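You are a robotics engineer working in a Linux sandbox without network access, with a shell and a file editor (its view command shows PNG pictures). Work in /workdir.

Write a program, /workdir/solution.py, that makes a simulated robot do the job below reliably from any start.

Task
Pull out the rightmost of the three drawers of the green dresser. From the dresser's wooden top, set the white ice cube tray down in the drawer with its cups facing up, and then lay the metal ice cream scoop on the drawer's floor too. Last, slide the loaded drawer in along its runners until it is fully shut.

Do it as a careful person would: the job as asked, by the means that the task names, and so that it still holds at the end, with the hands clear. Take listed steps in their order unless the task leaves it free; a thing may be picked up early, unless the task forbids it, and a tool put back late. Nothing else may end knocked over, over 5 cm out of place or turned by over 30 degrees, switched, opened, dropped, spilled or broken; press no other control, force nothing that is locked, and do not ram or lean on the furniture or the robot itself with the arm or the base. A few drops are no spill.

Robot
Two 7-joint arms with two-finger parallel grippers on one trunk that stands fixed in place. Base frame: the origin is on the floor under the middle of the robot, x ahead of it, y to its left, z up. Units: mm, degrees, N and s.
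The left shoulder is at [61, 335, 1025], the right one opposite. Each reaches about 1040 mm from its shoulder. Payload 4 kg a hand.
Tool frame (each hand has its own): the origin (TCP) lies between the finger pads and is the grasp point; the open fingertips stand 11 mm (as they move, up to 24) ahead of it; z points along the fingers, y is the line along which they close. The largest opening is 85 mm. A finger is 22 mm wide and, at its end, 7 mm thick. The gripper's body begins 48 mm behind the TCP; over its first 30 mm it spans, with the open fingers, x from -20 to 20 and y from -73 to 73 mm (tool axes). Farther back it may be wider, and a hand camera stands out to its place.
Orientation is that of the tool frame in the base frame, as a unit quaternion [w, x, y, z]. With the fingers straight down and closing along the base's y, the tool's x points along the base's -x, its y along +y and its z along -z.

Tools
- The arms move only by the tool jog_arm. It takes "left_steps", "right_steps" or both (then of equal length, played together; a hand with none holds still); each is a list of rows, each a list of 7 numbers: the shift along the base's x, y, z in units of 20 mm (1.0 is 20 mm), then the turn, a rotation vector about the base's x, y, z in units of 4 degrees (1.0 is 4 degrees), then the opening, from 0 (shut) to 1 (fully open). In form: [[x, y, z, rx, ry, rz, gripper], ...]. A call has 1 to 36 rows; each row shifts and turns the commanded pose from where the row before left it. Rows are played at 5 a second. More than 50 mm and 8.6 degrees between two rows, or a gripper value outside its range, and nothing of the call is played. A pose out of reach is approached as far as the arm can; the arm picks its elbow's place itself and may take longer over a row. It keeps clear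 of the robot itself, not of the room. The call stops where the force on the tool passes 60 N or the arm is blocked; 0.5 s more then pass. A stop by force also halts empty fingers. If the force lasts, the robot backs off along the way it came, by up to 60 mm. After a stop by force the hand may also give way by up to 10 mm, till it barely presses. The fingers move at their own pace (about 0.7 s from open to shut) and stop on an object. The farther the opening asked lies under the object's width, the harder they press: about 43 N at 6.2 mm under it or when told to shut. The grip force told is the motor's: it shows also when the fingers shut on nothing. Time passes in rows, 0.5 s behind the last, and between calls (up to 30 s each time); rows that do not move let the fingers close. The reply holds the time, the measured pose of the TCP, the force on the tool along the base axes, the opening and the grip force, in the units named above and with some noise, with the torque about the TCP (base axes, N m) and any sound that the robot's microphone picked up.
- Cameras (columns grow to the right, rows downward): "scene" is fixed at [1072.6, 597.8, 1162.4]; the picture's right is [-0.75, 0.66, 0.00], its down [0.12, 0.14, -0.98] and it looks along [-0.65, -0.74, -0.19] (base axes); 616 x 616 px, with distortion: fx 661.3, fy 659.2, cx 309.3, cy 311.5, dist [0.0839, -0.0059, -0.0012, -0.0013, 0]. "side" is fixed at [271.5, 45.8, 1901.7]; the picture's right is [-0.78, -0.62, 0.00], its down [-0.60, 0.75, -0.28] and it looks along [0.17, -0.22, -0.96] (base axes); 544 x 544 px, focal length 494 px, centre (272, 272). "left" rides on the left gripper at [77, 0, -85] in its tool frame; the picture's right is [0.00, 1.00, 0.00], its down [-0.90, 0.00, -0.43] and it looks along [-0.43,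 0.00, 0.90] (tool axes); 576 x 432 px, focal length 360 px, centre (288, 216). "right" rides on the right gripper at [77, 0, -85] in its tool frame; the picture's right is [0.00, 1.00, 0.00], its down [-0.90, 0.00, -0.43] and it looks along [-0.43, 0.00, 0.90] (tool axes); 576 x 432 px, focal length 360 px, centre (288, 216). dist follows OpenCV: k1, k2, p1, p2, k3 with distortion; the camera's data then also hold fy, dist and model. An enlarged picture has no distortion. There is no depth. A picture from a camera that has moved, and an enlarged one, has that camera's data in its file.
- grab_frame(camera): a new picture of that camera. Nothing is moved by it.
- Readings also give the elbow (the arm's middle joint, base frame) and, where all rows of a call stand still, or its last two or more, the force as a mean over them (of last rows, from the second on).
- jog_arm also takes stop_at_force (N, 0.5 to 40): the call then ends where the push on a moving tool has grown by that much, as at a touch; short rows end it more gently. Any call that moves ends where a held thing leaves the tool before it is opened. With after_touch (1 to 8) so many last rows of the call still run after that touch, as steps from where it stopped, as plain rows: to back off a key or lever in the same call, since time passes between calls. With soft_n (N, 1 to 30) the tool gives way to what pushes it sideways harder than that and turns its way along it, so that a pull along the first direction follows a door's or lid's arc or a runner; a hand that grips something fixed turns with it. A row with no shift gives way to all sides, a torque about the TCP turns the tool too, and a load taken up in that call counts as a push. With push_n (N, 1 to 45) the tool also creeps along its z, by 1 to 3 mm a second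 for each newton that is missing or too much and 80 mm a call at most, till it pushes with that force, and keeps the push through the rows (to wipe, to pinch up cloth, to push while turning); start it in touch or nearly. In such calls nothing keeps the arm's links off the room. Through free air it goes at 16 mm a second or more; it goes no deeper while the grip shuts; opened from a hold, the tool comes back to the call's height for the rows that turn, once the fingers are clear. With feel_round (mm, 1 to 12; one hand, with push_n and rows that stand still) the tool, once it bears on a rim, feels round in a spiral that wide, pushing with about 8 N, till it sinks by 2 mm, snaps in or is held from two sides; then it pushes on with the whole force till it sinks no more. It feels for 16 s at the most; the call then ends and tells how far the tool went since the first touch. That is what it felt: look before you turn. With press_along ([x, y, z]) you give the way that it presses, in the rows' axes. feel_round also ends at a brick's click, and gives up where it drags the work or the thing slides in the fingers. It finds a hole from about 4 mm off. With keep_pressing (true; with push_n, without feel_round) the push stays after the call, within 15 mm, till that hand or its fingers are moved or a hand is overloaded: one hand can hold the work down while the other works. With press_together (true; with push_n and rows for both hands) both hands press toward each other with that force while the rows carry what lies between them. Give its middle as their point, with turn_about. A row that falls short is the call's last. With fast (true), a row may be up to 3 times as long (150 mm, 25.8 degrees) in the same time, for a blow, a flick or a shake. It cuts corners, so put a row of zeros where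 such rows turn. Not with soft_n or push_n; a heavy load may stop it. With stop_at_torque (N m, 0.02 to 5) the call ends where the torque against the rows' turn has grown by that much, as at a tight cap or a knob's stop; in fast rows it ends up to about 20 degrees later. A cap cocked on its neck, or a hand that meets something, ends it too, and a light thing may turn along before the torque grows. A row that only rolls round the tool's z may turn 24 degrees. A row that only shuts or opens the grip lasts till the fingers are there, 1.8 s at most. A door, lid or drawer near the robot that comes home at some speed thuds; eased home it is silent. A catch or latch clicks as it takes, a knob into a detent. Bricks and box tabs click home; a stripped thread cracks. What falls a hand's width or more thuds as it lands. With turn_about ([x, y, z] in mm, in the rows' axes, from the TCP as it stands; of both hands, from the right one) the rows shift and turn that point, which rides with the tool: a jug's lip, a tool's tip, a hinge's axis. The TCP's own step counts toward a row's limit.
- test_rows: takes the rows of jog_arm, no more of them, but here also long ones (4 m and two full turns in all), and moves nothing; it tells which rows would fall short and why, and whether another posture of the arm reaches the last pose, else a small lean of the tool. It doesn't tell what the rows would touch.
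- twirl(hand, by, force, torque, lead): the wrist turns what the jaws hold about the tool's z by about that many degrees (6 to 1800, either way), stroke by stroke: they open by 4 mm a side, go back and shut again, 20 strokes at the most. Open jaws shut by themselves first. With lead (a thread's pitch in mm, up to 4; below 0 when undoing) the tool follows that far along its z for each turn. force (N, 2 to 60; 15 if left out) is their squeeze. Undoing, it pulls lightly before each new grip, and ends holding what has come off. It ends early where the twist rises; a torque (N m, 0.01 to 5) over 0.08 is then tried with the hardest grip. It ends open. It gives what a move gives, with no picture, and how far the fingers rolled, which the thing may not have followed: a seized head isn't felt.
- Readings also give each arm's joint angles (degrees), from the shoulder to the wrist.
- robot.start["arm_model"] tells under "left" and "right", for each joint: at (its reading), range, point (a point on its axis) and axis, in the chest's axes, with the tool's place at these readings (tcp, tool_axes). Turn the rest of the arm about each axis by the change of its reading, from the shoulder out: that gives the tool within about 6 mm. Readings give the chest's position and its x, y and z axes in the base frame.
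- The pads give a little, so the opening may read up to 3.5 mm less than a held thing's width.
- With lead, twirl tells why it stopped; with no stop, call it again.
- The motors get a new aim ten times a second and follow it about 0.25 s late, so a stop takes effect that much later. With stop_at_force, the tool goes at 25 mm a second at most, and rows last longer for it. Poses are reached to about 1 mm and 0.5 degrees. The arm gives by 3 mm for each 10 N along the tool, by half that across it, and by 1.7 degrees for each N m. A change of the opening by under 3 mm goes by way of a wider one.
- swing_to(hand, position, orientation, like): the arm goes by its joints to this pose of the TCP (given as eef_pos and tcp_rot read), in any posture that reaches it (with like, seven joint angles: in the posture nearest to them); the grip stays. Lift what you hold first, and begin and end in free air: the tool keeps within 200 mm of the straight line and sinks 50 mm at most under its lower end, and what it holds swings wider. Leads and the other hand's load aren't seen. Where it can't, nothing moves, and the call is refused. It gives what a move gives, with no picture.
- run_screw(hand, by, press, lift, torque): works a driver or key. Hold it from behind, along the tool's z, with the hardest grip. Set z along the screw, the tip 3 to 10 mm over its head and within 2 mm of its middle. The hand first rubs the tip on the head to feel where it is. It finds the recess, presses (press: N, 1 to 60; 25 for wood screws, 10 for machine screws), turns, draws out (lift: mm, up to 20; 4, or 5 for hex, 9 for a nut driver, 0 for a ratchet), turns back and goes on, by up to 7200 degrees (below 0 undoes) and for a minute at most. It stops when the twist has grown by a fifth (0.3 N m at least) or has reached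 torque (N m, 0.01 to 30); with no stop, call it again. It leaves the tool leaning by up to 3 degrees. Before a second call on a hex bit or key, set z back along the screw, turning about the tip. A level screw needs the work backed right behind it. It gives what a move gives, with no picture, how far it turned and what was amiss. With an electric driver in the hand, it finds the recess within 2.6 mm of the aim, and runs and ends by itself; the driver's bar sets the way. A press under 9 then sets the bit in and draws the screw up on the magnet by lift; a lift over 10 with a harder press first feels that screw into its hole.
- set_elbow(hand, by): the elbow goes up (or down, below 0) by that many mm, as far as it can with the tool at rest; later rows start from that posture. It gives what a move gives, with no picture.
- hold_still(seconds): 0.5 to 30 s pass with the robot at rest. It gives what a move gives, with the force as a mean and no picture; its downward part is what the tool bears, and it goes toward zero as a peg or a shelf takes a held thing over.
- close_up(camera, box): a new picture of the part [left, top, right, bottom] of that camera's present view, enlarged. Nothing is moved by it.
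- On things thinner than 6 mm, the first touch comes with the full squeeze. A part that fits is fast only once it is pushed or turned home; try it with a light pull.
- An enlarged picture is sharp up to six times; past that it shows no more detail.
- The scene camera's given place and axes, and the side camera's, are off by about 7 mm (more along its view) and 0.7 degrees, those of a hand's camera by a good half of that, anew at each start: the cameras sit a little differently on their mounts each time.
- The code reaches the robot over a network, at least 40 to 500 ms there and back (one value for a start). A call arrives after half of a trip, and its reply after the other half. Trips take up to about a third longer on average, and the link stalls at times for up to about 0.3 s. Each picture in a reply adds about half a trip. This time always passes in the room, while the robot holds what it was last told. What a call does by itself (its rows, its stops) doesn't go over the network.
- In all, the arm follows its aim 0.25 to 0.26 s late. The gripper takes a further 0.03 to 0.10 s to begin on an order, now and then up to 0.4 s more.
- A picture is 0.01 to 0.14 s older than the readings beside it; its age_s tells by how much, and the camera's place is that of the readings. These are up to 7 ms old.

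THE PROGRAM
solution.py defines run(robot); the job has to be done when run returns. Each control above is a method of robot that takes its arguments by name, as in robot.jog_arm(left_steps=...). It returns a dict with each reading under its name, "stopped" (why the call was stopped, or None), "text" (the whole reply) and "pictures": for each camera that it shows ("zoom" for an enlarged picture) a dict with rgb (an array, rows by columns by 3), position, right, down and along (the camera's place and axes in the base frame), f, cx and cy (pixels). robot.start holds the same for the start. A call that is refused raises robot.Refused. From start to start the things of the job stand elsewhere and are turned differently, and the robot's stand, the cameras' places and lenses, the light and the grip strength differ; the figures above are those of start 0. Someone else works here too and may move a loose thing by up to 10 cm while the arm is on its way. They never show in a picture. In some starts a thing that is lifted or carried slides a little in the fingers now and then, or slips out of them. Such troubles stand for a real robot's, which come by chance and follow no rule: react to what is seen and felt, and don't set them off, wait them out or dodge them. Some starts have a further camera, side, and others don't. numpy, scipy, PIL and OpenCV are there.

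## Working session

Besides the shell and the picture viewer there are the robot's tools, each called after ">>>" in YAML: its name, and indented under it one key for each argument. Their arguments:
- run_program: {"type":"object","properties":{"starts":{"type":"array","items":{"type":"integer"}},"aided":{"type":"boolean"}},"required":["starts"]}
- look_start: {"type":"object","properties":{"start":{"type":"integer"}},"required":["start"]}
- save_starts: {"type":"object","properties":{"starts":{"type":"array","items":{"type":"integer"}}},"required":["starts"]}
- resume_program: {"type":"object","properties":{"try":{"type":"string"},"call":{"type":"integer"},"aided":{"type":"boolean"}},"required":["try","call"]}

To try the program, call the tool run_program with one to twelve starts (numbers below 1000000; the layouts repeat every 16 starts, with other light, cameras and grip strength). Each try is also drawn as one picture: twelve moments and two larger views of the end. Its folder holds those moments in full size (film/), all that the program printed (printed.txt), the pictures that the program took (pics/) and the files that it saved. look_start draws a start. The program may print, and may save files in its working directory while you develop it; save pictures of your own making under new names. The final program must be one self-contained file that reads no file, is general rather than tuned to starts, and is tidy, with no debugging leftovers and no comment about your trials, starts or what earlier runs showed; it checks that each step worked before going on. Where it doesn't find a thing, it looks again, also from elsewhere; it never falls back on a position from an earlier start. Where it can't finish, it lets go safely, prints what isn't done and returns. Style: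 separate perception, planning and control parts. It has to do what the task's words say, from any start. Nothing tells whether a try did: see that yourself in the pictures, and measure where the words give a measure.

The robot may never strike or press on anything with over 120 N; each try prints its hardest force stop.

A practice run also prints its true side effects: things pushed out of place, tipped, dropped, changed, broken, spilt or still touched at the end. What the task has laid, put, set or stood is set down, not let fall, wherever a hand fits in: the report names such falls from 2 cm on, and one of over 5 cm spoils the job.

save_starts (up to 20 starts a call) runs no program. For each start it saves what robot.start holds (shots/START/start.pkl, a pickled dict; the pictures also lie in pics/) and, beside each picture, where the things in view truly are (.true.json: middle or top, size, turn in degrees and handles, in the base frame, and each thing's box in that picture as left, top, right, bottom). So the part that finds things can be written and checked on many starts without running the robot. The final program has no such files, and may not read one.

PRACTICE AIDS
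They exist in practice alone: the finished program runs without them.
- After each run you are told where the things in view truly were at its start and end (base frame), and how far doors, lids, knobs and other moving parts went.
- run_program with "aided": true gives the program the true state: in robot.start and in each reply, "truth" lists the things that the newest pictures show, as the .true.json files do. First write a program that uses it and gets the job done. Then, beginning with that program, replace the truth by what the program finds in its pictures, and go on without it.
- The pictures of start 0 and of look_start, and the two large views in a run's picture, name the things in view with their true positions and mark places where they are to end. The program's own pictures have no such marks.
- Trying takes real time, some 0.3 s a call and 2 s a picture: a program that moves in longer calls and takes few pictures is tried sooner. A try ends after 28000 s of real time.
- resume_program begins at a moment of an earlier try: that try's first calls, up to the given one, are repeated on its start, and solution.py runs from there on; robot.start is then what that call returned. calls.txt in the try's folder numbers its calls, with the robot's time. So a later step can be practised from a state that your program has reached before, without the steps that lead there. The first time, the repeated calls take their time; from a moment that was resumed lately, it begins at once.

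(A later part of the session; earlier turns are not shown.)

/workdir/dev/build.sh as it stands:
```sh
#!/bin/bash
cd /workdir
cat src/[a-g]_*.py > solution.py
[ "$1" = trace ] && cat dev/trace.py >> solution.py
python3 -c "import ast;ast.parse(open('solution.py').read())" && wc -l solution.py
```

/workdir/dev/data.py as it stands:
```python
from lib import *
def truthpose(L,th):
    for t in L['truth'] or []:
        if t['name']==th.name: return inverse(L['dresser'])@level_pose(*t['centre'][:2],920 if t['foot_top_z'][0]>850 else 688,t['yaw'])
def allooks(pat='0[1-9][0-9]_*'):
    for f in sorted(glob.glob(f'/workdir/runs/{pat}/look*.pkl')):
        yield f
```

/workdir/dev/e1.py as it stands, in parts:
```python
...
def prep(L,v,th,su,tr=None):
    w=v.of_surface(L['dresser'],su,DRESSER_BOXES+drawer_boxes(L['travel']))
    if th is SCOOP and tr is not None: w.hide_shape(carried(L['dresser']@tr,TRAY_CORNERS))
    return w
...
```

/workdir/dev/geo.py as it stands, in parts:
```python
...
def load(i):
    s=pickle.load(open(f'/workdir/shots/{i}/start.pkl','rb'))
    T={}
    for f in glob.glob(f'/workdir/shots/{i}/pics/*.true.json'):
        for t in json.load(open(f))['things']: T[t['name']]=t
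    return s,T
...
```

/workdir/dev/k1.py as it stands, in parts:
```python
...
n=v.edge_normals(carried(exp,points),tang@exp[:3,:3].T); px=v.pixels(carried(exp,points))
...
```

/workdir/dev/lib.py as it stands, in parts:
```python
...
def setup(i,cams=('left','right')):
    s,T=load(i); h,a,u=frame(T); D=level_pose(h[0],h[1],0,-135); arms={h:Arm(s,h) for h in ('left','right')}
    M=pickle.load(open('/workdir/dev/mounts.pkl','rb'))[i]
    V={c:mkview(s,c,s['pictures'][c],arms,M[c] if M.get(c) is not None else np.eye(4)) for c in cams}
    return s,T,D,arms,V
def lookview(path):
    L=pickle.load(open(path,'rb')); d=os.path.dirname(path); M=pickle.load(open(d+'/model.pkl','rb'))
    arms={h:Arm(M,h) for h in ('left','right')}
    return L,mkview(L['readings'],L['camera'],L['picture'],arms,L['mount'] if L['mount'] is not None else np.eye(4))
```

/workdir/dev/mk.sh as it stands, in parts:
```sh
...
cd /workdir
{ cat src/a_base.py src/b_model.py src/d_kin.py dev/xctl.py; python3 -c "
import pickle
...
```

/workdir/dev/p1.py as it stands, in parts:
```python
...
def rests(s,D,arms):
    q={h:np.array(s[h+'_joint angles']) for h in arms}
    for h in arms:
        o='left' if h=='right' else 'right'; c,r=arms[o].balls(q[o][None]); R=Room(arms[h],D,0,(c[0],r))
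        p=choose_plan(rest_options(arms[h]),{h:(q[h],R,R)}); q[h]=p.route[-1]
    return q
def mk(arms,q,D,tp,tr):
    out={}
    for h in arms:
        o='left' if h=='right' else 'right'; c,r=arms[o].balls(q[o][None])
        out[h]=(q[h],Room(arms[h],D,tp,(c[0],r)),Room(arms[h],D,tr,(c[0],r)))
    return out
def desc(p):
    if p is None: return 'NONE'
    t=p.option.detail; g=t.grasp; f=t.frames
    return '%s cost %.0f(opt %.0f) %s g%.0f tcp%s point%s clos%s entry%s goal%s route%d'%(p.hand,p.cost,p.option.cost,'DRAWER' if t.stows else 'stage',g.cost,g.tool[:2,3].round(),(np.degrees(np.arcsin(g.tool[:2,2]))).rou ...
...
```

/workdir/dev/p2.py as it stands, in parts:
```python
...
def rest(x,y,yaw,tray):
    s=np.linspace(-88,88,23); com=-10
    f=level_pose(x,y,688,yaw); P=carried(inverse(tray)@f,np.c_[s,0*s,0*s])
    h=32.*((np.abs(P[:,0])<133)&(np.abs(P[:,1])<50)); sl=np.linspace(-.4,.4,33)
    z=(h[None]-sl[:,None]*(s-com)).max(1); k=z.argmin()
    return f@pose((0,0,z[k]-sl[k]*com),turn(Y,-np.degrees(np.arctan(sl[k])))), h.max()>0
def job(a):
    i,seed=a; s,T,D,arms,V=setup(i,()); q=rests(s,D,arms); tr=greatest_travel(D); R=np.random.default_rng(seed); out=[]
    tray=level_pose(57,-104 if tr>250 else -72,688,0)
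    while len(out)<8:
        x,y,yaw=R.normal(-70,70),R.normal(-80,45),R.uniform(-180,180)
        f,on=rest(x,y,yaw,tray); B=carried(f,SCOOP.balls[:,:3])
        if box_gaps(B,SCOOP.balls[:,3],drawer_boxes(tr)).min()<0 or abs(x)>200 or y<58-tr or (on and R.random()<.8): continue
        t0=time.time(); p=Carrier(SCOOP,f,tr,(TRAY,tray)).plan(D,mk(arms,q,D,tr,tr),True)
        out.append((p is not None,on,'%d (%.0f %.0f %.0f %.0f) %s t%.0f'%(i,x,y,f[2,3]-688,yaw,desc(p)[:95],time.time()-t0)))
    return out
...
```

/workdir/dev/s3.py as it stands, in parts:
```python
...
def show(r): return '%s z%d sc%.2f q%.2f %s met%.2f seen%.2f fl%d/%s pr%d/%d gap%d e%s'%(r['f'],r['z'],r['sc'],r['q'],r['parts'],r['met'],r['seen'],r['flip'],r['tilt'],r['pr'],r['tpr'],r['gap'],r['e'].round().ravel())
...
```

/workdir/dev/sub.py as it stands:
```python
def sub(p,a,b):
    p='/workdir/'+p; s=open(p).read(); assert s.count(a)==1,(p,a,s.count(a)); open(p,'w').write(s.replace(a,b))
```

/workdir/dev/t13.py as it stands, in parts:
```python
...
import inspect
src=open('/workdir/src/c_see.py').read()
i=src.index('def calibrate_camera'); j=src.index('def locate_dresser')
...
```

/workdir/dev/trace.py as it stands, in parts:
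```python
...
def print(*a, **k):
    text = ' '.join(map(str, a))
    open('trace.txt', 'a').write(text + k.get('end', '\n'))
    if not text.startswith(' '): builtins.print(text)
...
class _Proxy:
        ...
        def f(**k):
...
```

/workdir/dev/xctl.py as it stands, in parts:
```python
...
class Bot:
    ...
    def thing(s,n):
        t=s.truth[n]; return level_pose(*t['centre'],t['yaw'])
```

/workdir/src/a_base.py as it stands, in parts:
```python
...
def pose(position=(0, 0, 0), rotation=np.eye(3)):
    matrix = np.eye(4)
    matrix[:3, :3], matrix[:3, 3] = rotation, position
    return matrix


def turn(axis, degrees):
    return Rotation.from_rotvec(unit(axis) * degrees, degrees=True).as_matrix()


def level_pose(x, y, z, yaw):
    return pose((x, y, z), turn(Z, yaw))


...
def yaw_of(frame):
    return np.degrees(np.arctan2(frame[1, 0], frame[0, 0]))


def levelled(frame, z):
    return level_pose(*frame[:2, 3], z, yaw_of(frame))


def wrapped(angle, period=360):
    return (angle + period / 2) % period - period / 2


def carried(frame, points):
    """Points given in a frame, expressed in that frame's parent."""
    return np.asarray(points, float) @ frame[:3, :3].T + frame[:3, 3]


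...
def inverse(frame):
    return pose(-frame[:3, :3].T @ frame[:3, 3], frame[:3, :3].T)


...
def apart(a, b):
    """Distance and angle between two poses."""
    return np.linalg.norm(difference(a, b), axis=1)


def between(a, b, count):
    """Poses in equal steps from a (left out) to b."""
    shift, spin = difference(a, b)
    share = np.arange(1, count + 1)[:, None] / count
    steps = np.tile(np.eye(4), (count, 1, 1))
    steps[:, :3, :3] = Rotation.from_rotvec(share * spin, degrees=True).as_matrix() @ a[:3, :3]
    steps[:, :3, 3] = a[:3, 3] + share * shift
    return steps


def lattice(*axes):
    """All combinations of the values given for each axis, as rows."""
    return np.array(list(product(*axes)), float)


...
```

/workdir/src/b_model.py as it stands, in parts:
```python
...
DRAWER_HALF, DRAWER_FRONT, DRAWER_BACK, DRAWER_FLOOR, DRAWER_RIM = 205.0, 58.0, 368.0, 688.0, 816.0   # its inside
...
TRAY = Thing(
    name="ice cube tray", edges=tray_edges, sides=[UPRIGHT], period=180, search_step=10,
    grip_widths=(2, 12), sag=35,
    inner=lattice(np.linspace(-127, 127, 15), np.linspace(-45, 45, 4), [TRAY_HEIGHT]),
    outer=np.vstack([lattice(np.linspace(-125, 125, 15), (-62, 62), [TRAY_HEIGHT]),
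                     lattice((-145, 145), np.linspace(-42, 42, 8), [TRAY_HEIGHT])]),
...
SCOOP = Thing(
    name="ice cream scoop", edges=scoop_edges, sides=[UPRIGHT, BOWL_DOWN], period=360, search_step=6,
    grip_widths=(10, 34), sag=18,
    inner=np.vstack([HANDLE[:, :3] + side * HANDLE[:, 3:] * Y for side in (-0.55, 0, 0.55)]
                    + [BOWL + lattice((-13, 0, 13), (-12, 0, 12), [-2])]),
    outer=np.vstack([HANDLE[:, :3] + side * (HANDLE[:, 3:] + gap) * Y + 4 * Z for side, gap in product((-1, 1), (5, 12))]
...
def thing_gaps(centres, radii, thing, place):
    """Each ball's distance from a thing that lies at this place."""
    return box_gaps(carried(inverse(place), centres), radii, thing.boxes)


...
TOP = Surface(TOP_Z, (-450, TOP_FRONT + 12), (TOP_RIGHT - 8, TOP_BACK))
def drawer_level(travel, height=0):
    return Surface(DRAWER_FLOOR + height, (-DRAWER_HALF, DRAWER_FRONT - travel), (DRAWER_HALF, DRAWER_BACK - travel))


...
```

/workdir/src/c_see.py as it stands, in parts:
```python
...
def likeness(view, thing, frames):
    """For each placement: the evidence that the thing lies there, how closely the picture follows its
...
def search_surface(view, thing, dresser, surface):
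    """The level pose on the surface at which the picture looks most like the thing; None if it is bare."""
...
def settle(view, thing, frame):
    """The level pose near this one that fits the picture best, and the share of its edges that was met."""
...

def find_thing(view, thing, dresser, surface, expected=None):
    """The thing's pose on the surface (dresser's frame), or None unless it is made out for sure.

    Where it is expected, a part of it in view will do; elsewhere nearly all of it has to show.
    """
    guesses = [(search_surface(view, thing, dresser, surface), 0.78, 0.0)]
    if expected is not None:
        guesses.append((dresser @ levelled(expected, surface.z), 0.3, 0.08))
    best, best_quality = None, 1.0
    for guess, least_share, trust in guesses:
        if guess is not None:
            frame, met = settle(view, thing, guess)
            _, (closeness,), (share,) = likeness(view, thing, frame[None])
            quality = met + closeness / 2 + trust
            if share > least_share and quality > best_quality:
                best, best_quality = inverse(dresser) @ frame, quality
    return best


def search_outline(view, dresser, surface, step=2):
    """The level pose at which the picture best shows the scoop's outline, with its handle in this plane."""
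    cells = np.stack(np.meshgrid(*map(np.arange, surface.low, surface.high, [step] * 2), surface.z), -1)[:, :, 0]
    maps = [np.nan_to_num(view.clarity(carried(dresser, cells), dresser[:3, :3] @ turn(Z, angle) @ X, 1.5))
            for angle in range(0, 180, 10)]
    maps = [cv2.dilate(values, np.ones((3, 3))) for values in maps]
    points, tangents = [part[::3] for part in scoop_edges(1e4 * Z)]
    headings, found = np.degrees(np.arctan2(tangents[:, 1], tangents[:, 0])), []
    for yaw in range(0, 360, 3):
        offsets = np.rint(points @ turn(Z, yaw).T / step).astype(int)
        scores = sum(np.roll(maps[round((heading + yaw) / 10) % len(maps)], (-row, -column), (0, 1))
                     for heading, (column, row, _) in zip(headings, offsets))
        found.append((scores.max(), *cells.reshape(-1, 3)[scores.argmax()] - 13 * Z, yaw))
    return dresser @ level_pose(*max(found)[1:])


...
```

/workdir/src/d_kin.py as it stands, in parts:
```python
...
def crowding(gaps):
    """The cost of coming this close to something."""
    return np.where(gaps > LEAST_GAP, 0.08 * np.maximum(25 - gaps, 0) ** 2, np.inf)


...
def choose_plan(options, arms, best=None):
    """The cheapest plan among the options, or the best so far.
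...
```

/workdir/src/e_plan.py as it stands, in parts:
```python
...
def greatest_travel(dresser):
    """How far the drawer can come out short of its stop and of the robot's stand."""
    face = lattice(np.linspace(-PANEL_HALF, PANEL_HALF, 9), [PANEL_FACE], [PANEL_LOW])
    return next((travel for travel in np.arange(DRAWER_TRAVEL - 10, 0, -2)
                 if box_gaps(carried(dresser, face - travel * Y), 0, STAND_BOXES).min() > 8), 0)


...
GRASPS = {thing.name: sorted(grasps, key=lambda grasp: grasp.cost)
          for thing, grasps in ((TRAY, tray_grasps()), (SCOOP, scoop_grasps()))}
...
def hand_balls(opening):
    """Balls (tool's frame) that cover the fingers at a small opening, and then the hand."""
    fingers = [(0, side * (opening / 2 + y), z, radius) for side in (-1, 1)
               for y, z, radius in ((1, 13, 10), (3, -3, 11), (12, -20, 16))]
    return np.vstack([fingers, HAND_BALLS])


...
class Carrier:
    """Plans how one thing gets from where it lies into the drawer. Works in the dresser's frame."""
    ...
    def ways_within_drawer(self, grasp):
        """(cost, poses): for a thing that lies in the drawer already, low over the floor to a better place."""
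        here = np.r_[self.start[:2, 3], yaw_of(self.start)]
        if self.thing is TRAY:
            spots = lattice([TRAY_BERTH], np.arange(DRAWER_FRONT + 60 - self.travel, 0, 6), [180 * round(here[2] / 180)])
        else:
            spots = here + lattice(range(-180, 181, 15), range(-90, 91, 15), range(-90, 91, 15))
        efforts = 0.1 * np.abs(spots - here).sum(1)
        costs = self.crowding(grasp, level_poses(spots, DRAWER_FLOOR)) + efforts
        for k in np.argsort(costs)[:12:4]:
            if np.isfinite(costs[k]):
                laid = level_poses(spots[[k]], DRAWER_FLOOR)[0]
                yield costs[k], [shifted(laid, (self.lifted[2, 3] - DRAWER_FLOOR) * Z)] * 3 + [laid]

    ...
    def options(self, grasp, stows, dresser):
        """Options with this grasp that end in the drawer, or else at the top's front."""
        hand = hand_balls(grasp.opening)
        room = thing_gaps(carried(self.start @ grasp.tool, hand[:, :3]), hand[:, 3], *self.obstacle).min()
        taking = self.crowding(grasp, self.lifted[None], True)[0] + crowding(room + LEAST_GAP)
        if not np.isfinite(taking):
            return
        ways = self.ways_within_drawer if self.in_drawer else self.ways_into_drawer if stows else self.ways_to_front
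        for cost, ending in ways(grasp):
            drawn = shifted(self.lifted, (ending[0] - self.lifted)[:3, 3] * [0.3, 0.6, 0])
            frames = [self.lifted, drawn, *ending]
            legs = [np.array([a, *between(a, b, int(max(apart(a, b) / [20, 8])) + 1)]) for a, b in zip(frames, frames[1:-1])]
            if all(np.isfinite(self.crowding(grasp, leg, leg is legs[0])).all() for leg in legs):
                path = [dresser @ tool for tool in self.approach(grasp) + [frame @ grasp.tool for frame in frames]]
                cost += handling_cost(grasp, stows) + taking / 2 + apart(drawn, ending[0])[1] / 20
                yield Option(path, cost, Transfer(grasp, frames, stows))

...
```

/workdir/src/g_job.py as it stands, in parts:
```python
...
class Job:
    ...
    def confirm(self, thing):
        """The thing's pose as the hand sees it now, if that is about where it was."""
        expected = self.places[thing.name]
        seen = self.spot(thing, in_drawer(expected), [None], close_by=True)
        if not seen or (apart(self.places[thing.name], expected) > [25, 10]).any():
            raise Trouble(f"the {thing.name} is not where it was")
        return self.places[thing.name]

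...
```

>>> run_program:
  starts: [32,34,38,41,23,37]
  aided: true

```text
start 32: the program ran to its end; ended at 272 s after 100 calls; force stops 0; side effects: ice cream scoop was dropped, not set down; picture: runs/022_start32/film.png
truly, at the start (base frame, mm): right dresser drawer middle [653.0, -285.0, 736.0], slid to 0.0 (shut 0.0, open 280.0); ice cube tray middle [565.0, -425.0, 936.0], turned 133.0 degrees; ice cream scoop middle [721.0, -211.0, 933.0], turned 75.0 degrees; honey jar middle [704.0, -491.0, 1307.0], turned -135.0 degrees; lid middle [704.0, -491.0, 1351.0], turned -135.0 degrees
truly, at the end (base frame, mm): right dresser drawer middle [653.0, -285.0, 736.0], slid to 0.0 (shut 0.0, open 280.0); ice cube tray middle [625.0, -333.0, 704.0], turned 45.0 degrees; ice cream scoop middle [797.0, -194.0, 700.0], turned 123.0 degrees
truly, parts that move: right dresser drawer slides from 0 (shut) to 280 (open) mm: 0 at the start, 0 to 266.5 on the way, 0 at the end; right dresser door turns from 0 (shut) to 100 (open) degrees: 0 at the start, 0 to 0 on the way, 0 at the end
Trouble: DROP
Not done: lay the ice cream scoop afresh, which fell into the drawer out of reach

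start 34: the program ran to its end; ended at 740 s after 264 calls; force stops 0; side effects: none; picture: runs/022_start34/film.png
truly, at the start (base frame, mm): right dresser drawer middle [582.0, -214.0, 736.0], slid to 0.0 (shut 0.0, open 280.0); ice cube tray middle [583.0, -281.0, 936.0], turned 44.0 degrees; ice cream scoop middle [617.0, -40.0, 933.0], turned -146.0 degrees; honey jar middle [633.0, -421.0, 1307.0], turned -135.0 degrees; lid middle [633.0, -421.0, 1351.0], turned -135.0 degrees
truly, at the end (base frame, mm): right dresser drawer middle [582.0, -214.0, 736.0], slid to 0.0 (shut 0.0, open 280.0); ice cube tray middle [545.0, -257.0, 704.0], turned 45.0 degrees; ice cream scoop middle [688.0, -125.0, 701.0], turned -47.0 degrees; honey jar middle [633.0, -421.0, 1307.0], turned -135.0 degrees; lid middle [633.0, -421.0, 1351.0], turned -135.0 degrees
truly, parts that move: right dresser drawer slides from 0 (shut) to 280 (open) mm: 0 at the start, 0 to 225.8 on the way, 0 at the end; right dresser door turns from 0 (shut) to 100 (open) degrees: 0 at the start, 0 to 0 on the way, 0 at the end; middle dresser drawer slides from 0 (shut) to 280 (open) mm: 0 at the start, 0 to 0 on the way, 0 at the end
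Trouble: the ice cube tray is not where it was
Trouble: the ice cube tray was held up on its way
Trouble: DROP
The job is done.

start 38: the program ran to its end; ended at 305 s after 100 calls; force stops 0; side effects: ice cream scoop was dropped, not set down; ice cream scoop was let fall 24 cm into its place; picture: runs/022_start38/film.png
truly, at the start (base frame, mm): right dresser drawer middle [653.0, -214.0, 736.0], slid to 0.0 (shut 0.0, open 280.0); ice cube tray middle [658.0, -176.0, 936.0], turned -148.0 degrees; ice cream scoop middle [873.0, -242.0, 933.0], turned -11.0 degrees
truly, at the end (base frame, mm): right dresser drawer middle [464.0, -26.0, 736.0], slid to 266.7 (shut 0.0, open 280.0); ice cube tray middle [435.0, -78.0, 704.0], turned -135.0 degrees; right dresser drawer top [509.0, -70.0, 688.0], turned -135.0 degrees; ice cream scoop middle [477.0, -5.0, 727.0], turned 113.0 degrees
truly, parts that move: right dresser drawer slides from 0 (shut) to 280 (open) mm: 0 at the start, 0 to 266.7 on the way, 266.7 at the end; right dresser door turns from 0 (shut) to 100 (open) degrees: 0 at the start, 0 to 0 on the way, 0 at the end; sugar jar lid turns from 0 (shut) to 115 (open) degrees: -0 at the start, -0 to -0 on the way, -0 at the end
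Trouble: DROP
Trouble: no safe way to move the ice cream scoop
Trouble: no safe way to move the ice cream scoop
Trouble: no safe way to move the ice cream scoop
Trouble: no safe way to move the ice cream scoop
Trouble: no safe way to move the ice cream scoop
Trouble: no safe way to move the ice cream scoop
Trouble: no safe way to move the ice cream scoop
Trouble: no safe way to move the ice cream scoop
Trouble: no safe way to move the ice cream scoop
Trouble: no safe way to move the ice cream scoop
Trouble: no safe way to move the ice cream scoop
Not done: lay the ice cream scoop in the drawer; shut the drawer

start 41: the program ran to its end; ended at 564 s after 214 calls; force stops 0; side effects: none; picture: runs/022_start41/film.png
truly, at the start (base frame, mm): right dresser drawer middle [653.0, -285.0, 736.0], slid to 0.0 (shut 0.0, open 280.0); ice cube tray middle [708.0, -415.0, 936.0], turned -116.0 degrees; ice cream scoop middle [841.0, -39.0, 933.0], turned -161.0 degrees; honey jar middle [704.0, -491.0, 1307.0], turned -135.0 degrees; lid middle [704.0, -491.0, 1351.0], turned -135.0 degrees
truly, at the end (base frame, mm): right dresser drawer middle [653.0, -285.0, 736.0], slid to 0.0 (shut 0.0, open 280.0); ice cube tray middle [632.0, -317.0, 704.0], turned -132.0 degrees; ice cream scoop middle [789.0, -256.0, 701.0], turned 123.0 degrees
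truly, parts that move: right dresser drawer slides from 0 (shut) to 280 (open) mm: 0 at the start, 0 to 265.6 on the way, 0 at the end; right dresser door turns from 0 (shut) to 100 (open) degrees: 0 at the start, 0 to 0 on the way, 0 at the end; sugar jar lid turns from 0 (shut) to 115 (open) degrees: -0 at the start, -0 to -0 on the way, -0 at the end; sugar jar clip turns from 0 (shut) to 80 (open) degrees: -0 at the start, -0 to -0 on the way, -0 at the end; middle dresser drawer slides from 0 (shut) to 280 (open) mm: 0 at the start, 0 to 0 on the way, 0 at the end
Trouble: the ice cream scoop slipped out of the fingers
Trouble: DROP
The job is done.

start 23: the program ran to its end; ended at 585 s after 194 calls; force stops 0; side effects: none; picture: runs/022_start23/film.png
truly, at the start (base frame, mm): right dresser drawer middle [617.0, -250.0, 736.0], slid to 0.0 (shut 0.0, open 280.0); ice cube tray middle [543.0, -352.0, 936.0], turned 62.0 degrees; ice cream scoop middle [774.0, -142.0, 933.0], turned 96.0 degrees; honey jar middle [668.0, -456.0, 1307.0], turned -135.0 degrees
truly, at the end (base frame, mm): right dresser drawer middle [617.0, -250.0, 736.0], slid to 0.0 (shut 0.0, open 280.0); ice cube tray middle [588.0, -304.0, 704.0], turned 46.0 degrees; ice cream scoop middle [750.0, -204.0, 701.0], turned -84.0 degrees; honey jar middle [668.0, -456.0, 1307.0], turned -135.0 degrees; lid middle [668.0, -456.0, 1351.0], turned -135.0 degrees
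truly, parts that move: right dresser drawer slides from 0 (shut) to 280 (open) mm: 0 at the start, 0 to 267.9 on the way, 0 at the end; right dresser door turns from 0 (shut) to 100 (open) degrees: 0 at the start, 0 to 0 on the way, 0 at the end; middle dresser drawer slides from 0 (shut) to 280 (open) mm: 0 at the start, 0 to 0 on the way, 0 at the end
Trouble: the ice cream scoop is not where it was
Trouble: DROP
The job is done.

start 37: the program ran to its end; ended at 294 s after 109 calls; force stops 0; side effects: ice cream scoop was dropped, not set down; ice cream scoop was let fall 24 cm into its place; picture: runs/022_start37/film.png
truly, at the start (base frame, mm): right dresser drawer middle [617.0, -179.0, 736.0], slid to 0.0 (shut 0.0, open 280.0); ice cube tray middle [569.0, -251.0, 936.0], turned 161.0 degrees; ice cream scoop middle [773.0, -223.0, 933.0], turned -50.0 degrees; honey jar middle [668.0, -385.0, 1307.0], turned -135.0 degrees; lid middle [668.0, -385.0, 1351.0], turned -135.0 degrees
truly, at the end (base frame, mm): right dresser drawer middle [426.0, 13.0, 736.0], slid to 271.4 (shut 0.0, open 280.0); ice cube tray middle [400.0, -37.0, 704.0], turned -135.0 degrees; right dresser drawer top [470.0, -32.0, 688.0], turned -135.0 degrees; ice cream scoop middle [522.0, -67.0, 718.0], turned -19.0 degrees; honey jar middle [668.0, -385.0, 1307.0], turned -135.0 degrees
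truly, parts that move: right dresser drawer slides from 0 (shut) to 280 (open) mm: 0 at the start, 0 to 271.5 on the way, 271.4 at the end; right dresser door turns from 0 (shut) to 100 (open) degrees: 0 at the start, 0 to 0 on the way, 0 at the end
Trouble: DROP
Trouble: no safe way to move the ice cream scoop
Trouble: no safe way to move the ice cream scoop
Trouble: no safe way to move the ice cream scoop
Trouble: no safe way to move the ice cream scoop
Trouble: no safe way to move the ice cream scoop
Trouble: no safe way to move the ice cream scoop
Trouble: no safe way to move the ice cream scoop
Trouble: no safe way to move the ice cream scoop
Trouble: no safe way to move the ice cream scoop
Trouble: no safe way to move the ice cream scoop
Trouble: no safe way to move the ice cream scoop
Not done: lay the ice cream scoop in the drawer; shut the drawer
```

```bash
cd /workdir/runs && for d in 022_start*; do echo == $d; awk '/Trouble: DROP/{f=1} f' $d/trace.txt | grep -E "truth scoop|outline|spot scoop|PLAN|Trouble|set_down|grip 0" | uniq | cut -c1-150 | head -14; done; grep -B12 -A6 "held up on its way" 022_start34/trace.txt | cut -c1-190
```

```text
== 022_start23
Trouble: DROP
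         truth scoop [   4.8 -101.5  712.   111.9] tilt 12 z 730.0 hz 731.0
         outline depth=1 [   8.  -101.3  726.3  110.6] pitch 15 q 0.70 shares [0.6 1. ]
      spot scoop inside=True -> [   8.  -101.3  726.3  110.6] (cpu 5)
      PLAN left cost 103 DRAWER g12 tcp[-21.  -3.] lean[-12.  10.] closing y entry[-127.   -86.3  768.3   65.6] goal[-127.   -86.3  688.    65.6]
         truth scoop [   4.8 -101.5  712.   111.9] tilt 12 z 730.0 hz 731.0
         outline depth=0 [  10.  -101.   726.2  111.4] pitch 15 q 0.73 shares [0.8]
      spot scoop inside=True -> [  10.  -101.   726.2  111.4]
         truth scoop [   4.8 -101.5  712.   111.9] tilt 12 z 730.0 hz 731.0
         outline depth=0 [  8.  -93.5 728.2 108. ] pitch 15 q 0.78 shares [0.7]
      spot scoop inside=True -> [  8.  -93.5 728.2 108. ]
  [128] t388 l [  20.3 -118.7  753.6] F[ 0.7 -0.5 -0.2] w26.7  grip 0
  [132] t404 l [-133.4 -106.1  720.8] F[-0.8 -0.3  1.6] w26.7 stopped in row 23 (left hand): the force on the tool changed by as much as was asked; th
         truth scoop [-132.3  -87.   688.    67.9] tilt 0 z 701.0 hz 701.0
== 022_start32
Trouble: DROP
         truth scoop [-166.1  -78.5  684.  -102.1] tilt 177 z 700.0 hz 701.0
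         outline depth=1 [-166.9  -76.6  684.2 -102.7] pitch -1 q 0.73 shares [1. 1.]
         outline depth=0 [-165.9  -78.2  688.  -102.5] pitch -0 q 0.73 shares [1. 1.]
      spot scoop inside=True -> [-165.9  -78.2  688.  -102.5] (cpu 4)
      PLAN none
         truth scoop [-166.1  -78.5  684.  -102.1] tilt 177 z 700.0 hz 701.0
  [91] t240 l [  -1.7 -268.3  760. ] F[ 1.  -0.7  0.3] w43.7  grip 0
         truth scoop [-166.4  188.   684.  -102.1] tilt 177 z 700.0 hz 701.0
== 022_start34
Trouble: DROP
         truth scoop [ 22.6  81.5 919.   -1. ] tilt 1 z 933.0 hz 933.0
         outline depth=1 [ 64.8 -72.9 682.2  17.4] pitch -2 q 0.49 shares [0.3 1. ] (cpu 2)
         outline depth=0 [ 64.3 -71.4 688.   18.3] pitch 0 q 0.47 shares [0.3 1. ]
         truth scoop [ 22.6  81.5 919.   -1. ] tilt 1 z 933.0 hz 933.0
         outline depth=1 [ 122.  -104.9  689.6  175.5] pitch 9 q 0.49 shares [0.  0.9 1. ] (cpu 3)
         outline depth=0 [ 130.8 -107.6  688.   177.3] pitch 0 q 0.41 shares [0.  0.8 0.8]
         truth scoop [ 22.6  81.5 919.   -1. ] tilt 1 z 933.0 hz 933.0
         outline depth=1 [ 26.6 -71.3 697.9  20.6] pitch -5 q 0.47 shares [0.5 1.  1.  1. ] (cpu 5)
         outline depth=0 [ 29.6 -72.3 688.   18.3] pitch 0 q 0.44 shares [0.5 1.  1.  1. ]
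      spot scoop inside=True -> None (cpu 19)
         truth scoop [ 22.6  81.5 919.   -1. ] tilt 1 z 933.0 hz 933.0
      spot scoop inside=False -> [ 23.4  83.1 920.   -1.5] (cpu 3)
      PLAN right cost 50 stage g0 tcp[-25.   0.] lean[0. 0.] closing y entry[ 20.  80. 962.   0.] goal[ 20.  80. 920.   0.] (cpu 3)
== 022_start37
Trouble: DROP
         truth scoop [-11.5   4.5 683.  115.8] tilt 166 z 718.0 hz 727.0
         outline depth=1 [-11.9   3.8 710.1 115.1] pitch -14 q 0.70 shares [1. 1.]
      spot scoop inside=True -> [-11.9   3.8 710.1 115.1] (cpu 5)
      PLAN none
Trouble: no safe way to move the ice cream scoop
      PLAN none
Trouble: no safe way to move the ice cream scoop
      PLAN none
Trouble: no safe way to move the ice cream scoop
      PLAN none
Trouble: no safe way to move the ice cream scoop
      PLAN none
Trouble: no safe way to move the ice cream scoop
== 022_start38
Trouble: DROP
         truth scoop [ -25.4 -122.2  702.  -112.3] tilt 11 z 727.0 hz 731.0
         outline depth=1 [ -23.7 -117.9  703.2 -112.4] pitch -11 q 0.70 shares [0.8 0.9]
         truth scoop [ -25.4 -122.2  702.  -112.3] tilt 11 z 727.0 hz 731.0
         outline depth=1 [ -23.2 -121.3  712.4 -111.8] pitch -6 q 0.68 shares [0.8 0.9 0.9] (cpu 3)
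      spot scoop inside=True -> [ -23.2 -121.3  712.4 -111.8] (cpu 10)
      PLAN none (cpu 3)
Trouble: no safe way to move the ice cream scoop
      PLAN none (cpu 3)
Trouble: no safe way to move the ice cream scoop
      PLAN none (cpu 2)
Trouble: no safe way to move the ice cream scoop
      PLAN none (cpu 3)
Trouble: no safe way to move the ice cream scoop
== 022_start41
Trouble: DROP
         truth scoop [  19.2  -31.5  681.  -100.9] tilt 17 z 718.0 hz 709.0
         outline depth=1 [  20.1  -26.2  677.9 -102.1] pitch 6 q 0.78 shares [1. 1.] (cpu 2)
         outline depth=0 [  19.2  -31.7  688.  -102. ] pitch 0 q 0.71 shares [1. 1.]
         truth scoop [  19.2  -31.5  681.  -100.9] tilt 17 z 718.0 hz 709.0
         outline depth=1 [  19.2  -34.9  702.  -101.5] pitch 11 q 0.77 shares [1. 1. 1.] (cpu 3)
      spot scoop inside=True -> [  19.2  -34.9  702.  -101.5] (cpu 9)
      PLAN left cost 140 DRAWER g27 tcp[-14.   0.] lean[-40.   0.] closing y entry[-115.8  -34.9  744.  -101.5] goal[-115.8  -34.9  688.  -101.5]
         truth scoop [  19.2  -31.5  681.  -100.9] tilt 17 z 718.0 hz 709.0
         outline depth=0 [  18.8  -31.   701.2 -101.2] pitch 11 q 0.72 shares [1.]
      spot scoop inside=True -> [  18.8  -31.   701.2 -101.2]
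         truth scoop [  19.2  -31.5  681.  -100.9] tilt 17 z 718.0 hz 709.0
         outline depth=0 [ 19.3 -27.9 700.6 -99.6] pitch 11 q 0.57 shares [0.9]
      spot scoop inside=True -> [ 19.3 -27.9 700.6 -99.6]
  [76] t195 r [ 20.5   5.2 996.2] F[-0.2 -0.5 -1. ] w4.9  move ok off[2.1 0.1]
  [77] t200 r [ 25.6 -84.1 996.1] F[-0.1  0.1 -1.9] w4.9  move ok off[1.4 0.2]
  [78] t210 r [ 25.3 -84.2 768.8] F[ 1.   0.3 -0.7] w4.9 stopped in row 20 (right hand): the force on the tool changed by as much as was asked; the commanded pose now lies on the row's li mo
  [79] t220 r [ 24.8 -83.5 995.1] F[-1.  -0.1 -0.7] w4.9  move ok off[0.3 0.2]
  [80] t224 r [ 21.5   6.7 993.7] F[-0.2  0.6 -0.6] w4.9  move ok off[2.4 0.3]
  [81] t231 r [  2.9 143.6 995.5] F[-0.5  1.2 -0.7] w4.9  move ok off[0.5 0.3]
  [82] t234 r [  2.9 143.1 956. ] F[-0.7  0.2  0. ] w4.9 stopped in row 12 (right hand): the force on the tool changed by as much as was asked; the commanded pose now lies on the row's li mo
  [82] t234 r [  2.9 143.1 956. ] F[-0.7  0.2  0. ] w4.9 stopped in row 12 (right hand): the force on the tool changed by as much as was asked; the commanded pose now lies on the row's li se
  [83] t236 r [  2.8 143.1 955.9] F[ 0.5  0.7 -0.5] w30.1  grip 30
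  [84] t238 r [  1.8 143.4 994.2] F[-0.1 -1.   0.4] w30.1  move ok off[2.5 0.2]
  [85] t241 r [   3.5  142.6 1051. ] F[-0.2 -0.2 -0.8] w30.1  move ok off[1.1 0. ]
  [86] t242 r [   3.4  142.7 1050.9] F[-0.4  0.2  1. ] w85.2  grip 85
Trouble: the ice cube tray was held up on its way
  [87] picture right [ 78.2   1.  -83.3]
         truth  tray [110.3 143.7 920.  180. ] tilt 0 z 936.0
         truth scoop [-147.8   52.5  920.   -11. ] tilt 0 z 933.0 hz 933.0
         settle  tray [107.4 144.2 920.    0.3] met 0.89 close 0.97 share 0.80
         settle  tray [  2.1 143.5 920.    0.4] met 0.62 close 0.44 share 0.87
      spot  tray inside=False -> [107.4 144.2 920.    0.3] (cpu 2)
```

```bash
cd /workdir/runs && grep -B52 "held up on its way" 022_start34/trace.txt | head -42 | grep -v "truth scoop" | cut -c1-150
```

```text
  [56] picture right [ 77.9   0.7 -83.4]
         truth  tray [ 19.8 140.9 920.  180. ] tilt 0 z 936.0
         settle  tray [ 17.2 141.6 920.    0. ] met 1.00 close 0.96 share 0.87
         settle  tray [ 17.2 141.5 920.   -0. ] met 0.84 close 0.96 share 0.87
      spot  tray inside=False -> [ 17.2 141.6 920.    0. ]
  [57] picture right [ 77.9   0.7 -83.4]
         truth  tray [ 19.8 140.9 920.  180. ] tilt 0 z 936.0
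         settle scoop [-59.5  13.5 920.  113.1] met 0.35 close 0.29 share 0.17
         settle scoop [-151.2   55.2  920.   -12. ] met 0.45 close 0.69 share 0.06
  [61] t154 r [ 430.6  110.7 1200.2] F[ 0.2 -0.2 -1.3] w85.1  swing x2 dq 2.4
  [63] t158 l [ -69.7  -58.6 1287.5] F[0.3 1.  1.1] w85.3  swing x1 dq 2.7
  [64] picture left [ 75.9   0.6 -83.2]
         truth  tray [ 19.8 140.9 920.  180. ] tilt 0 z 936.0
         settle scoop [-147.4   54.8  920.   -11.4] met 0.94 close 0.93 share 1.00
         settle scoop [-147.4   54.8  920.   -11.4] met 0.93 close 0.93 share 1.00
      spot scoop inside=False -> [-147.4   54.8  920.   -11.4] (cpu 5)
      PLAN right cost 15 DRAWER g0 tcp[0. 0.] lean[-0.  0.] closing y entry[ 25.  -83.5 730.    0. ] goal[ 55.  -71.5 688.    0. ]
  [66] t167 l [-263.  -581.9 1200.1] F[0.2 0.  0.2] w85.3  swing x1 dq 3.4
  [68] t172 r [  17.   141.2 1062.2] F[-0.4 -0.4  0.4] w85.1  swing x2 dq 1.0
  [68] t172 r [  17.   141.2 1062.2] F[-0.4 -0.4  0.4] w85.1  move ok off[0.9 0.3]
  [69] picture right [ 77.9   1.2 -84.4]
         truth  tray [ 19.8 140.9 920.  180. ] tilt 0 z 936.0
         settle  tray [ 17.3 141.6 920.   -0. ] met 1.00 close 0.96 share 0.87
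         settle  tray [ 17.3 141.4 920.   -0.1] met 0.87 close 0.96 share 0.87
      spot  tray inside=False -> [ 17.3 141.6 920.   -0. ] (cpu 2)
  [70] t178 r [ 17.1 139.7 986.1] F[ 0.2 -0.6 -0.2] w30.3  move ok off[2.1 0.2]
  [71] picture right [ 78.3   1.  -83.5]
         truth  tray [111. 143. 920. 180.] tilt 0 z 936.0
         settle  tray [ 108.1  143.8  920.  -180. ] met 0.78 close 0.95 share 0.32
         settle  tray [  2.8 143.7 920.    0.2] met 0.67 close 0.56 share 0.45
      spot  tray inside=False -> [  2.8 143.7 920.    0.2] (cpu 2)
  [72] t182 r [  2.  143.9 986. ] F[0.2 0.4 0. ] w30.3  move ok off[1.2 0.1]
  [73] t185 r [  2.9 142.5 951.5] F[-0.8  0.   0.4] w30.3  move ok off[1.9 0.2]
  [74] t186 r [  2.7 142.6 951.8] F[-0.2  0.5  0.5] w4.9  grip 0
  [75] t189 r [  3.2 143.5 994.8] F[-0.6  0.2 -0.9] w4.9  move ok off[0.5 0.1]
  [76] t195 r [ 20.5   5.2 996.2] F[-0.2 -0.5 -1. ] w4.9  move ok off[2.1 0.1]
  [77] t200 r [ 25.6 -84.1 996.1] F[-0.1  0.1 -1.9] w4.9  move ok off[1.4 0.2]
```

```bash
cd /workdir/dev && cat > s8.py <<'E'
from e1 import *
def one(f):
    L,v=lookview(f); D=L['dresser']; out=[]; R=np.random.default_rng(len(f)+int(f[-7:-4]))
    if L['readings'][L['camera']+'_gripper_width']<15: return []
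    for th in (TRAY,SCOOP):
        t=truthpose(L,th)
        if t is None or (th is SCOOP and t[2,3]<900): continue
        tt=[x for x in L['truth'] if x['name']==th.name][0]
        if th is TRAY and tt['tilt']>3: continue
        su=TOP if t[2,3]>900 else drawer_level(L['travel'])
        w=prep(L,v,th,su,truthpose(L,TRAY)); tsh=likeness(w,th,(D@t)[None])[2][0]
        if tsh<.3 or w.camera[2,3]-su.z>330: continue
        def rec(g):
            if g is None: return None
            g,met=settle(w,th,g); ev,cl,sh=likeness(w,th,g[None]); d=inverse(t)@inverse(D)@g
            return (met,cl[0],sh[0],*d[:2,3],wrapped(yaw_of(d),th.period))
        moved=[]
        for k in range(3):
            a=R.normal(0,8) + 180*R.integers(2) if k else R.uniform(0,360); m=turn(Z,a)@X*R.uniform(15,100); yaw=R.normal(0,2)
            moved.append(((m[0],m[1],yaw),rec(D@t@level_pose(m[0],m[1],0,yaw))))
        out.append(dict(f=f[14:-4],th=th.name[-5:],tsh=tsh,z=w.camera[2,3]-su.z,free=rec(search_surface(w,th,D,su)),exp=rec(D@t@level_pose(*R.normal(0,2.5,2),0,R.normal(0,1))),moved=moved))
    return out
if __name__=='__main__':
    with mp.Pool(2) as p: R=sum(p.map(one,list(allooks('01[2-7]_*'))+list(allooks('022_*')),4),[])
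    pickle.dump(R,open('/tmp/s8.pkl','wb')); print(len(R))
E
OMP_NUM_THREADS=1 python3 s8.py
```

```text
Still running in the background as job /tmp/bash_jobs.1000/335341807d10 (pid 6508).
```

```bash
cd /workdir/dev && cat /tmp/bash_jobs.1000/335341807d10/std* | tail -3; cat > s9.py <<'E'
import pickle,numpy as np
np.set_printoptions(precision=2,suppress=True,linewidth=200)
R=pickle.load(open('/tmp/s8.pkl','rb'))
right=lambda c:abs(c[3])<9 and abs(c[4])<6 and abs(c[5])<6
for th in (' tray','scoop'):
    A=[r for r in R if r['th']==th]; E=np.array([r['exp'] for r in A]); print(th,len(A),'exp wrong',sum(not right(c) for c in E),'met',np.percentile(E[:,0],[0,1,5,50]),'close',np.percentile(E[:,1],[0,1,5,50]))
    W=np.array([c for r in A for m,c in r['moved'] if not right(c)]); q=W[:,0]+W[:,1]/2
    print('  wrong',len(W),'accepted',(q>.92).sum()); print(W[q>.92][np.argsort(-W[q>.92,1])[:8]])
def decide(r,e,m,veto,cmin):
    C=[(e[0]+e[1]/2+.08,e,.3)]
    f=r['free']
    if f is not None:
        near=np.hypot(f[3]-m[0],f[4]-m[1])<25 and abs(f[5]-m[2])<10
        if veto or f[2]>.78: C.append((f[0]+f[1]/2,f,.3 if near and veto else .78))
    C=[c for c in C if c[1][1]>cmin]
    if not C: return None
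    q,c,ls=max(C,key=lambda c:c[0])
    if q>1 and c[2]>ls and np.hypot(c[3]-m[0],c[4]-m[1])<25 and abs(c[5]-m[2])<10: return c
for th in (' tray','scoop'):
  A=[r for r in R if r['th']==th]
  for veto,cmin in ((0,0),(1,0),(0,.6),(1,.6),(1,.7),(0,.8),(1,.8)):
    still=[decide(r,r['exp'],(0,0,0),veto,cmin) for r in A]; mv=[decide(r,c,m,veto,cmin) for r in A for m,c in r['moved']]
    print(th,veto,cmin,'still: lost',sum(c is None for c in still),'wrong',sum(c is not None and not right(c) for c in still),'| moved wrong',sum(c is not None and not right(c) for c in mv),len(mv))
E
python3 s9.py
```

```text
405
 tray 203 exp wrong 0 met [0.8  0.81 0.83 0.96] close [0.79 0.84 0.85 0.96]
  wrong 569 accepted 358
[[  0.87   0.97   0.47 -35.9   -0.22   0.16]
 [  0.93   0.97   0.47  36.26  -0.34   0.09]
 [  0.91   0.97   0.47  33.83   0.11   0.09]
 [  0.58   0.97   0.45 -56.27  -0.34   0.21]
 [  1.     0.97   0.57 -34.99  -0.12  -0.24]
 [  0.88   0.96   0.5  -34.08  -1.17  -0.12]
 [  0.63   0.96   0.4    0.22   8.16   4.75]
 [  0.71   0.96   0.9  -16.49  -0.92  -0.15]]
scoop 202 exp wrong 4 met [0.63 0.66 0.71 0.89] close [0.72 0.79 0.86 0.91]
  wrong 513 accepted 41
[[   0.75    0.93    0.36  -11.35   -1.5    -3.99]
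 [   0.56    0.93    0.75   -9.8    -0.78    0.07]
 [   0.47    0.92    0.75   14.17   -1.19   -0.22]
 [   0.5     0.91    0.75   15.23   -2.35    0.93]
 [   0.63    0.91    0.44    9.77    0.25   -0.81]
 [   0.5     0.9     0.19 -106.44    0.27    1.66]
 [   0.64    0.89    0.92   -9.29   -2.2    -0.15]
 [   0.57    0.89    0.33 -107.53    8.16    5.78]]
 tray 0 0 still: lost 0 wrong 0 | moved wrong 172 609
 tray 1 0 still: lost 1 wrong 0 | moved wrong 52 609
 tray 0 0.6 still: lost 0 wrong 0 | moved wrong 158 609
 tray 1 0.6 still: lost 1 wrong 0 | moved wrong 52 609
 tray 1 0.7 still: lost 1 wrong 0 | moved wrong 48 609
 tray 0 0.8 still: lost 1 wrong 0 | moved wrong 62 609
 tray 1 0.8 still: lost 2 wrong 0 | moved wrong 38 609
scoop 0 0 still: lost 0 wrong 4 | moved wrong 11 606
scoop 1 0 still: lost 0 wrong 4 | moved wrong 3 606
scoop 0 0.6 still: lost 0 wrong 4 | moved wrong 11 606
scoop 1 0.6 still: lost 0 wrong 4 | moved wrong 3 606
scoop 1 0.7 still: lost 0 wrong 4 | moved wrong 3 606
scoop 0 0.8 still: lost 3 wrong 3 | moved wrong 10 606
scoop 1 0.8 still: lost 3 wrong 3 | moved wrong 3 606
```

```bash
cd /workdir/dev && python3 - <<'E'
from sub import sub
s=open('/workdir/src/c_see.py').read()
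a=s.index('def find_thing'); b=s.index('def search_outline')
s=s[:a]+'''def find_thing(view, thing, dresser, surface, expected):
    """The thing's pose on the surface (dresser's frame), or None unless it is made out for sure.

    Where it is expected, a part of it in view will do; elsewhere nearly all of it has to show.
    """
    guesses = [(search_surface(view, thing, dresser, surface), 0.0)]
    if expected is not None:
        expected = levelled(expected, surface.z)
        guesses.append((dresser @ expected, 0.08))
    place, best_quality, best_share = None, 1.0, 0.0
    for guess, trust in guesses:
        if guess is not None:
            frame, met = settle(view, thing, guess)
            _, (closeness,), (share,) = likeness(view, thing, frame[None])
            quality = met + closeness / 2 + trust
            if quality > best_quality and closeness > 0.65 and share > 0.3:
                place, best_quality, best_share = inverse(dresser) @ frame, quality, share
    if place is not None and expected is not None:
        place = level_pose(*place[:3, 3], yaw_of(expected) + wrapped(yaw_of(place) - yaw_of(expected), thing.period))
        if is_near(place, expected):
            return place
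    return place if best_share > 0.78 else None


'''+s[b:]
open('/workdir/src/c_see.py','w').write(s)
sub('src/a_base.py','def between(','''def is_near(a, b):
    return (apart(a, b) < [25, 10]).all()


def between(''')
sub('src/g_job.py','if not seen or (apart(self.places[thing.name], expected) > [25, 10]).any():','if not seen or not is_near(self.places[thing.name], expected):')
E
cat > p3.py <<'E'
from p1 import *
def why(i,f,tray,tr=None):
    s,T,D,arms,V=setup(i,()); q=rests(s,D,arms); tr=tr or greatest_travel(D)
    C=Carrier(SCOOP,f,tr,(TRAY,tray)); n=[0,0,0,0]; O=[]
    for g in GRASPS[SCOOP.name]:
        hand=hand_balls(g.opening); room=thing_gaps(carried(f@g.tool,hand[:,:3]),hand[:,3],TRAY,tray).min()
        n[0]+=room>0; ok=np.isfinite(C.crowding(g,C.lifted[None],True)[0]); n[1]+=ok
        if ok and room>0:
            n[2]+=len(list(C.ways_within_drawer(g)))>0; o=list(C.options(g,True,D)); n[3]+=len(o)>0; O+=o
    print(i,len(GRASPS[SCOOP.name]),'room,lift,ways,options',n,desc(choose_plan(O,mk(arms,q,D,tr,tr)))[:100])
def P(x,y,z,yaw,pitch): return pose((x,y,z),turn(Z,yaw)@turn(Y,-pitch))
if __name__=='__main__':
    tray=level_pose(57,-104,688,0)
    why(0,P(-165.9,-78.2,688,-102.5,0),tray); why(5,P(-11.9,3.8,710.1,115.1,-14),tray); why(6,P(-23.2,-121.3,712.4,-111.8,-6),tray)
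E
OMP_NUM_THREADS=1 python3 p3.py
```

```text
0 270 room,lift,ways,options [np.int64(270), np.int64(15), 15, 1] NONE
5 270 room,lift,ways,options [np.int64(270), np.int64(33), 17, 0] NONE
6 270 room,lift,ways,options [np.int64(188), np.int64(92), 25, 8] NONE
```

```bash
cd /workdir/dev && sed -i 's/(on and R.random()<.8)/(on and R.random()<.6)/; s/R.normal(-70,70),R.normal(-80,45)/R.normal(-60,75),R.normal(-70,50)/' p2.py && OMP_NUM_THREADS=1 timeout 280 python3 p2.py 0 2 5 6 7 9 | tail -3; python3 - <<'E'
from sub import sub
sub('src/e_plan.py','self.crowding(grasp, leg, leg is legs[0])','self.crowding(grasp, leg, self.in_drawer or leg is legs[0])')
E
OMP_NUM_THREADS=1 python3 p3.py;  OMP_NUM_THREADS=1 timeout 280 python3 p2.py 0 2 5 6 7 9 | cut -c1-60
```

```text
0 13 20
1 23 28
time [ 2.  4. 15.]
0 270 room,lift,ways,options [np.int64(270), np.int64(15), 15, 11] right cost 282(opt 270) DRAWER g83 tcp[-25.   9.] point[  0. -24.] clos1 entry[-151.  -93.  -88.] go
5 270 room,lift,ways,options [np.int64(270), np.int64(33), 17, 0] NONE
6 270 room,lift,ways,options [np.int64(188), np.int64(92), 25, 8] NONE
floor 0 (-9 -20 0 164) NONE t1
floor 0 (-56 30 0 11) NONE t0
on  2 (-84 -31 20 -81) NONE t1
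floor 2 (-117 -77 0 118) NONE t1
on  2 (-101 -97 24 171) NONE t6
on  5 (3 -28 24 -100) NONE t1
floor 6 (19 19 0 -47) NONE t1
floor 6 (-71 -35 0 -178) NONE t0
floor 7 (-108 30 0 35) NONE t1
on  9 (116 -75 32 149) NONE t9
0 14 20
1 24 28
time [2. 4. 9.]
```

```bash
cd /workdir/dev && cat > p4.py <<'E'
from p3 import *
from p2 import rest
for i,x,y,yaw in ((0,-9,-20,164),(0,-56,30,11),(2,-84,-31,-81),(2,-117,-77,118),(2,-101,-97,171),(5,3,-28,-100),(6,19,19,-47),(6,-71,-35,-178),(7,-108,30,35),(9,116,-75,149)):
    tray=level_pose(57,-72 if i==2 else -104,688,0); why(i,rest(x,y,yaw,tray)[0],tray)
E
OMP_NUM_THREADS=1 python3 p4.py | sed 's/np.int64//g'
```

```text
0 270 room,lift,ways,options [(36), (84), 0, 0] NONE
0 270 room,lift,ways,options [(270), (0), 0, 0] NONE
2 270 room,lift,ways,options [(236), (5), 5, 0] NONE
2 270 room,lift,ways,options [(96), (21), 6, 1] NONE
2 270 room,lift,ways,options [(270), (72), 65, 0] NONE
5 270 room,lift,ways,options [(270), (8), 8, 0] NONE
6 270 room,lift,ways,options [(252), (10), 3, 0] NONE
6 270 room,lift,ways,options [(0), (97), 0, 0] NONE
7 270 room,lift,ways,options [(270), (1), 1, 1] NONE
9 270 room,lift,ways,options [(270), (113), 113, 0] NONE
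```

```bash
cd /workdir/dev && python3 - <<'E'
from sub import sub
sub('src/e_plan.py','''            spots = here + lattice(range(-180, 181, 15), range(-90, 91, 15), range(-90, 91, 15))
''','''            spots = here + lattice(range(-270, 181, 15), range(-90, 91, 15), range(-90, 91, 15))
            spots = spots[(np.abs(spots[:, 0]) < DRAWER_HALF) & (spots[:, 1] < 50)]
''')
sub('src/e_plan.py','np.argsort(costs)[:12:4]','np.argsort(costs)[[0, 3, 8, 15, 25]]')
sub('src/e_plan.py','''((1, 13, 10), (3, -3, 11), (12, -20, 16))]''','''((1, 13, 10), (3, -3, 11), (12, -23, 15))]''')
E
OMP_NUM_THREADS=1 python3 p4.py | sed 's/np.int64//g' | cut -c1-100;  OMP_NUM_THREADS=1 python3 p3.py | sed 's/np.int64//g' | cut -c1-100
```

```text
0 270 room,lift,ways,options [(42), (84), 0, 0] NONE
0 270 room,lift,ways,options [(270), (0), 0, 0] NONE
2 270 room,lift,ways,options [(236), (5), 1, 0] NONE
2 270 room,lift,ways,options [(102), (21), 4, 3] NONE
2 270 room,lift,ways,options [(270), (72), 35, 1] NONE
5 270 room,lift,ways,options [(270), (8), 8, 1] left cost 288(opt 278) DRAWER g71 tcp[19. -4.] point
6 270 room,lift,ways,options [(252), (10), 3, 0] NONE
6 270 room,lift,ways,options [(0), (97), 0, 0] NONE
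7 270 room,lift,ways,options [(270), (1), 1, 1] NONE
9 270 room,lift,ways,options [(270), (113), 104, 49] right cost 105(opt 97) DRAWER g0 tcp[-25.   0.]
0 270 room,lift,ways,options [(270), (15), 15, 14] right cost 159(opt 149) DRAWER g40 tcp[-25.   7.]
5 270 room,lift,ways,options [(270), (33), 20, 1] right cost 270(opt 261) DRAWER g61 tcp[-85.  -4.] 
6 270 room,lift,ways,options [(188), (92), 26, 10] right cost 124(opt 103) DRAWER g12 tcp[-29.   3.]
```

```bash
cd /workdir/dev && python3 - <<'E'
from sub import sub
sub('src/e_plan.py','''            spots = spots[(np.abs(spots[:, 0]) < DRAWER_HALF) & (spots[:, 1] < 50)]
''','''            floor = drawer_level(self.travel)
            spots = spots[((spots[:, :2] > floor.low) & (spots[:, :2] < floor.high)).all(1)]
''')
sub('src/e_plan.py','''((1, 13, 10), (3, -3, 11), (12, -23, 15))]''','''((1, 13, 10), (3, -3, 11), (12, -20, 16))]''')
sub('src/e_plan.py','np.argsort(costs)[[0, 3, 8, 15, 25]]','np.argsort(costs)[:25:5]')
E
OMP_NUM_THREADS=1 python3 p3.py | sed 's/np.int64//g' | cut -c1-100; OMP_NUM_THREADS=1 timeout 280 python3 p2.py 0 2 5 6 7 9 | cut -c1-60 | tail -3; ./build.sh trace
```

```text
0 270 room,lift,ways,options [(270), (15), 15, 14] right cost 162(opt 152) DRAWER g40 tcp[-25.   7.]
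5 270 room,lift,ways,options [(270), (33), 17, 0] NONE
6 270 room,lift,ways,options [(188), (92), 25, 10] NONE
0 14 20
1 26 28
time [2. 3. 7.]
1601 solution.py
```

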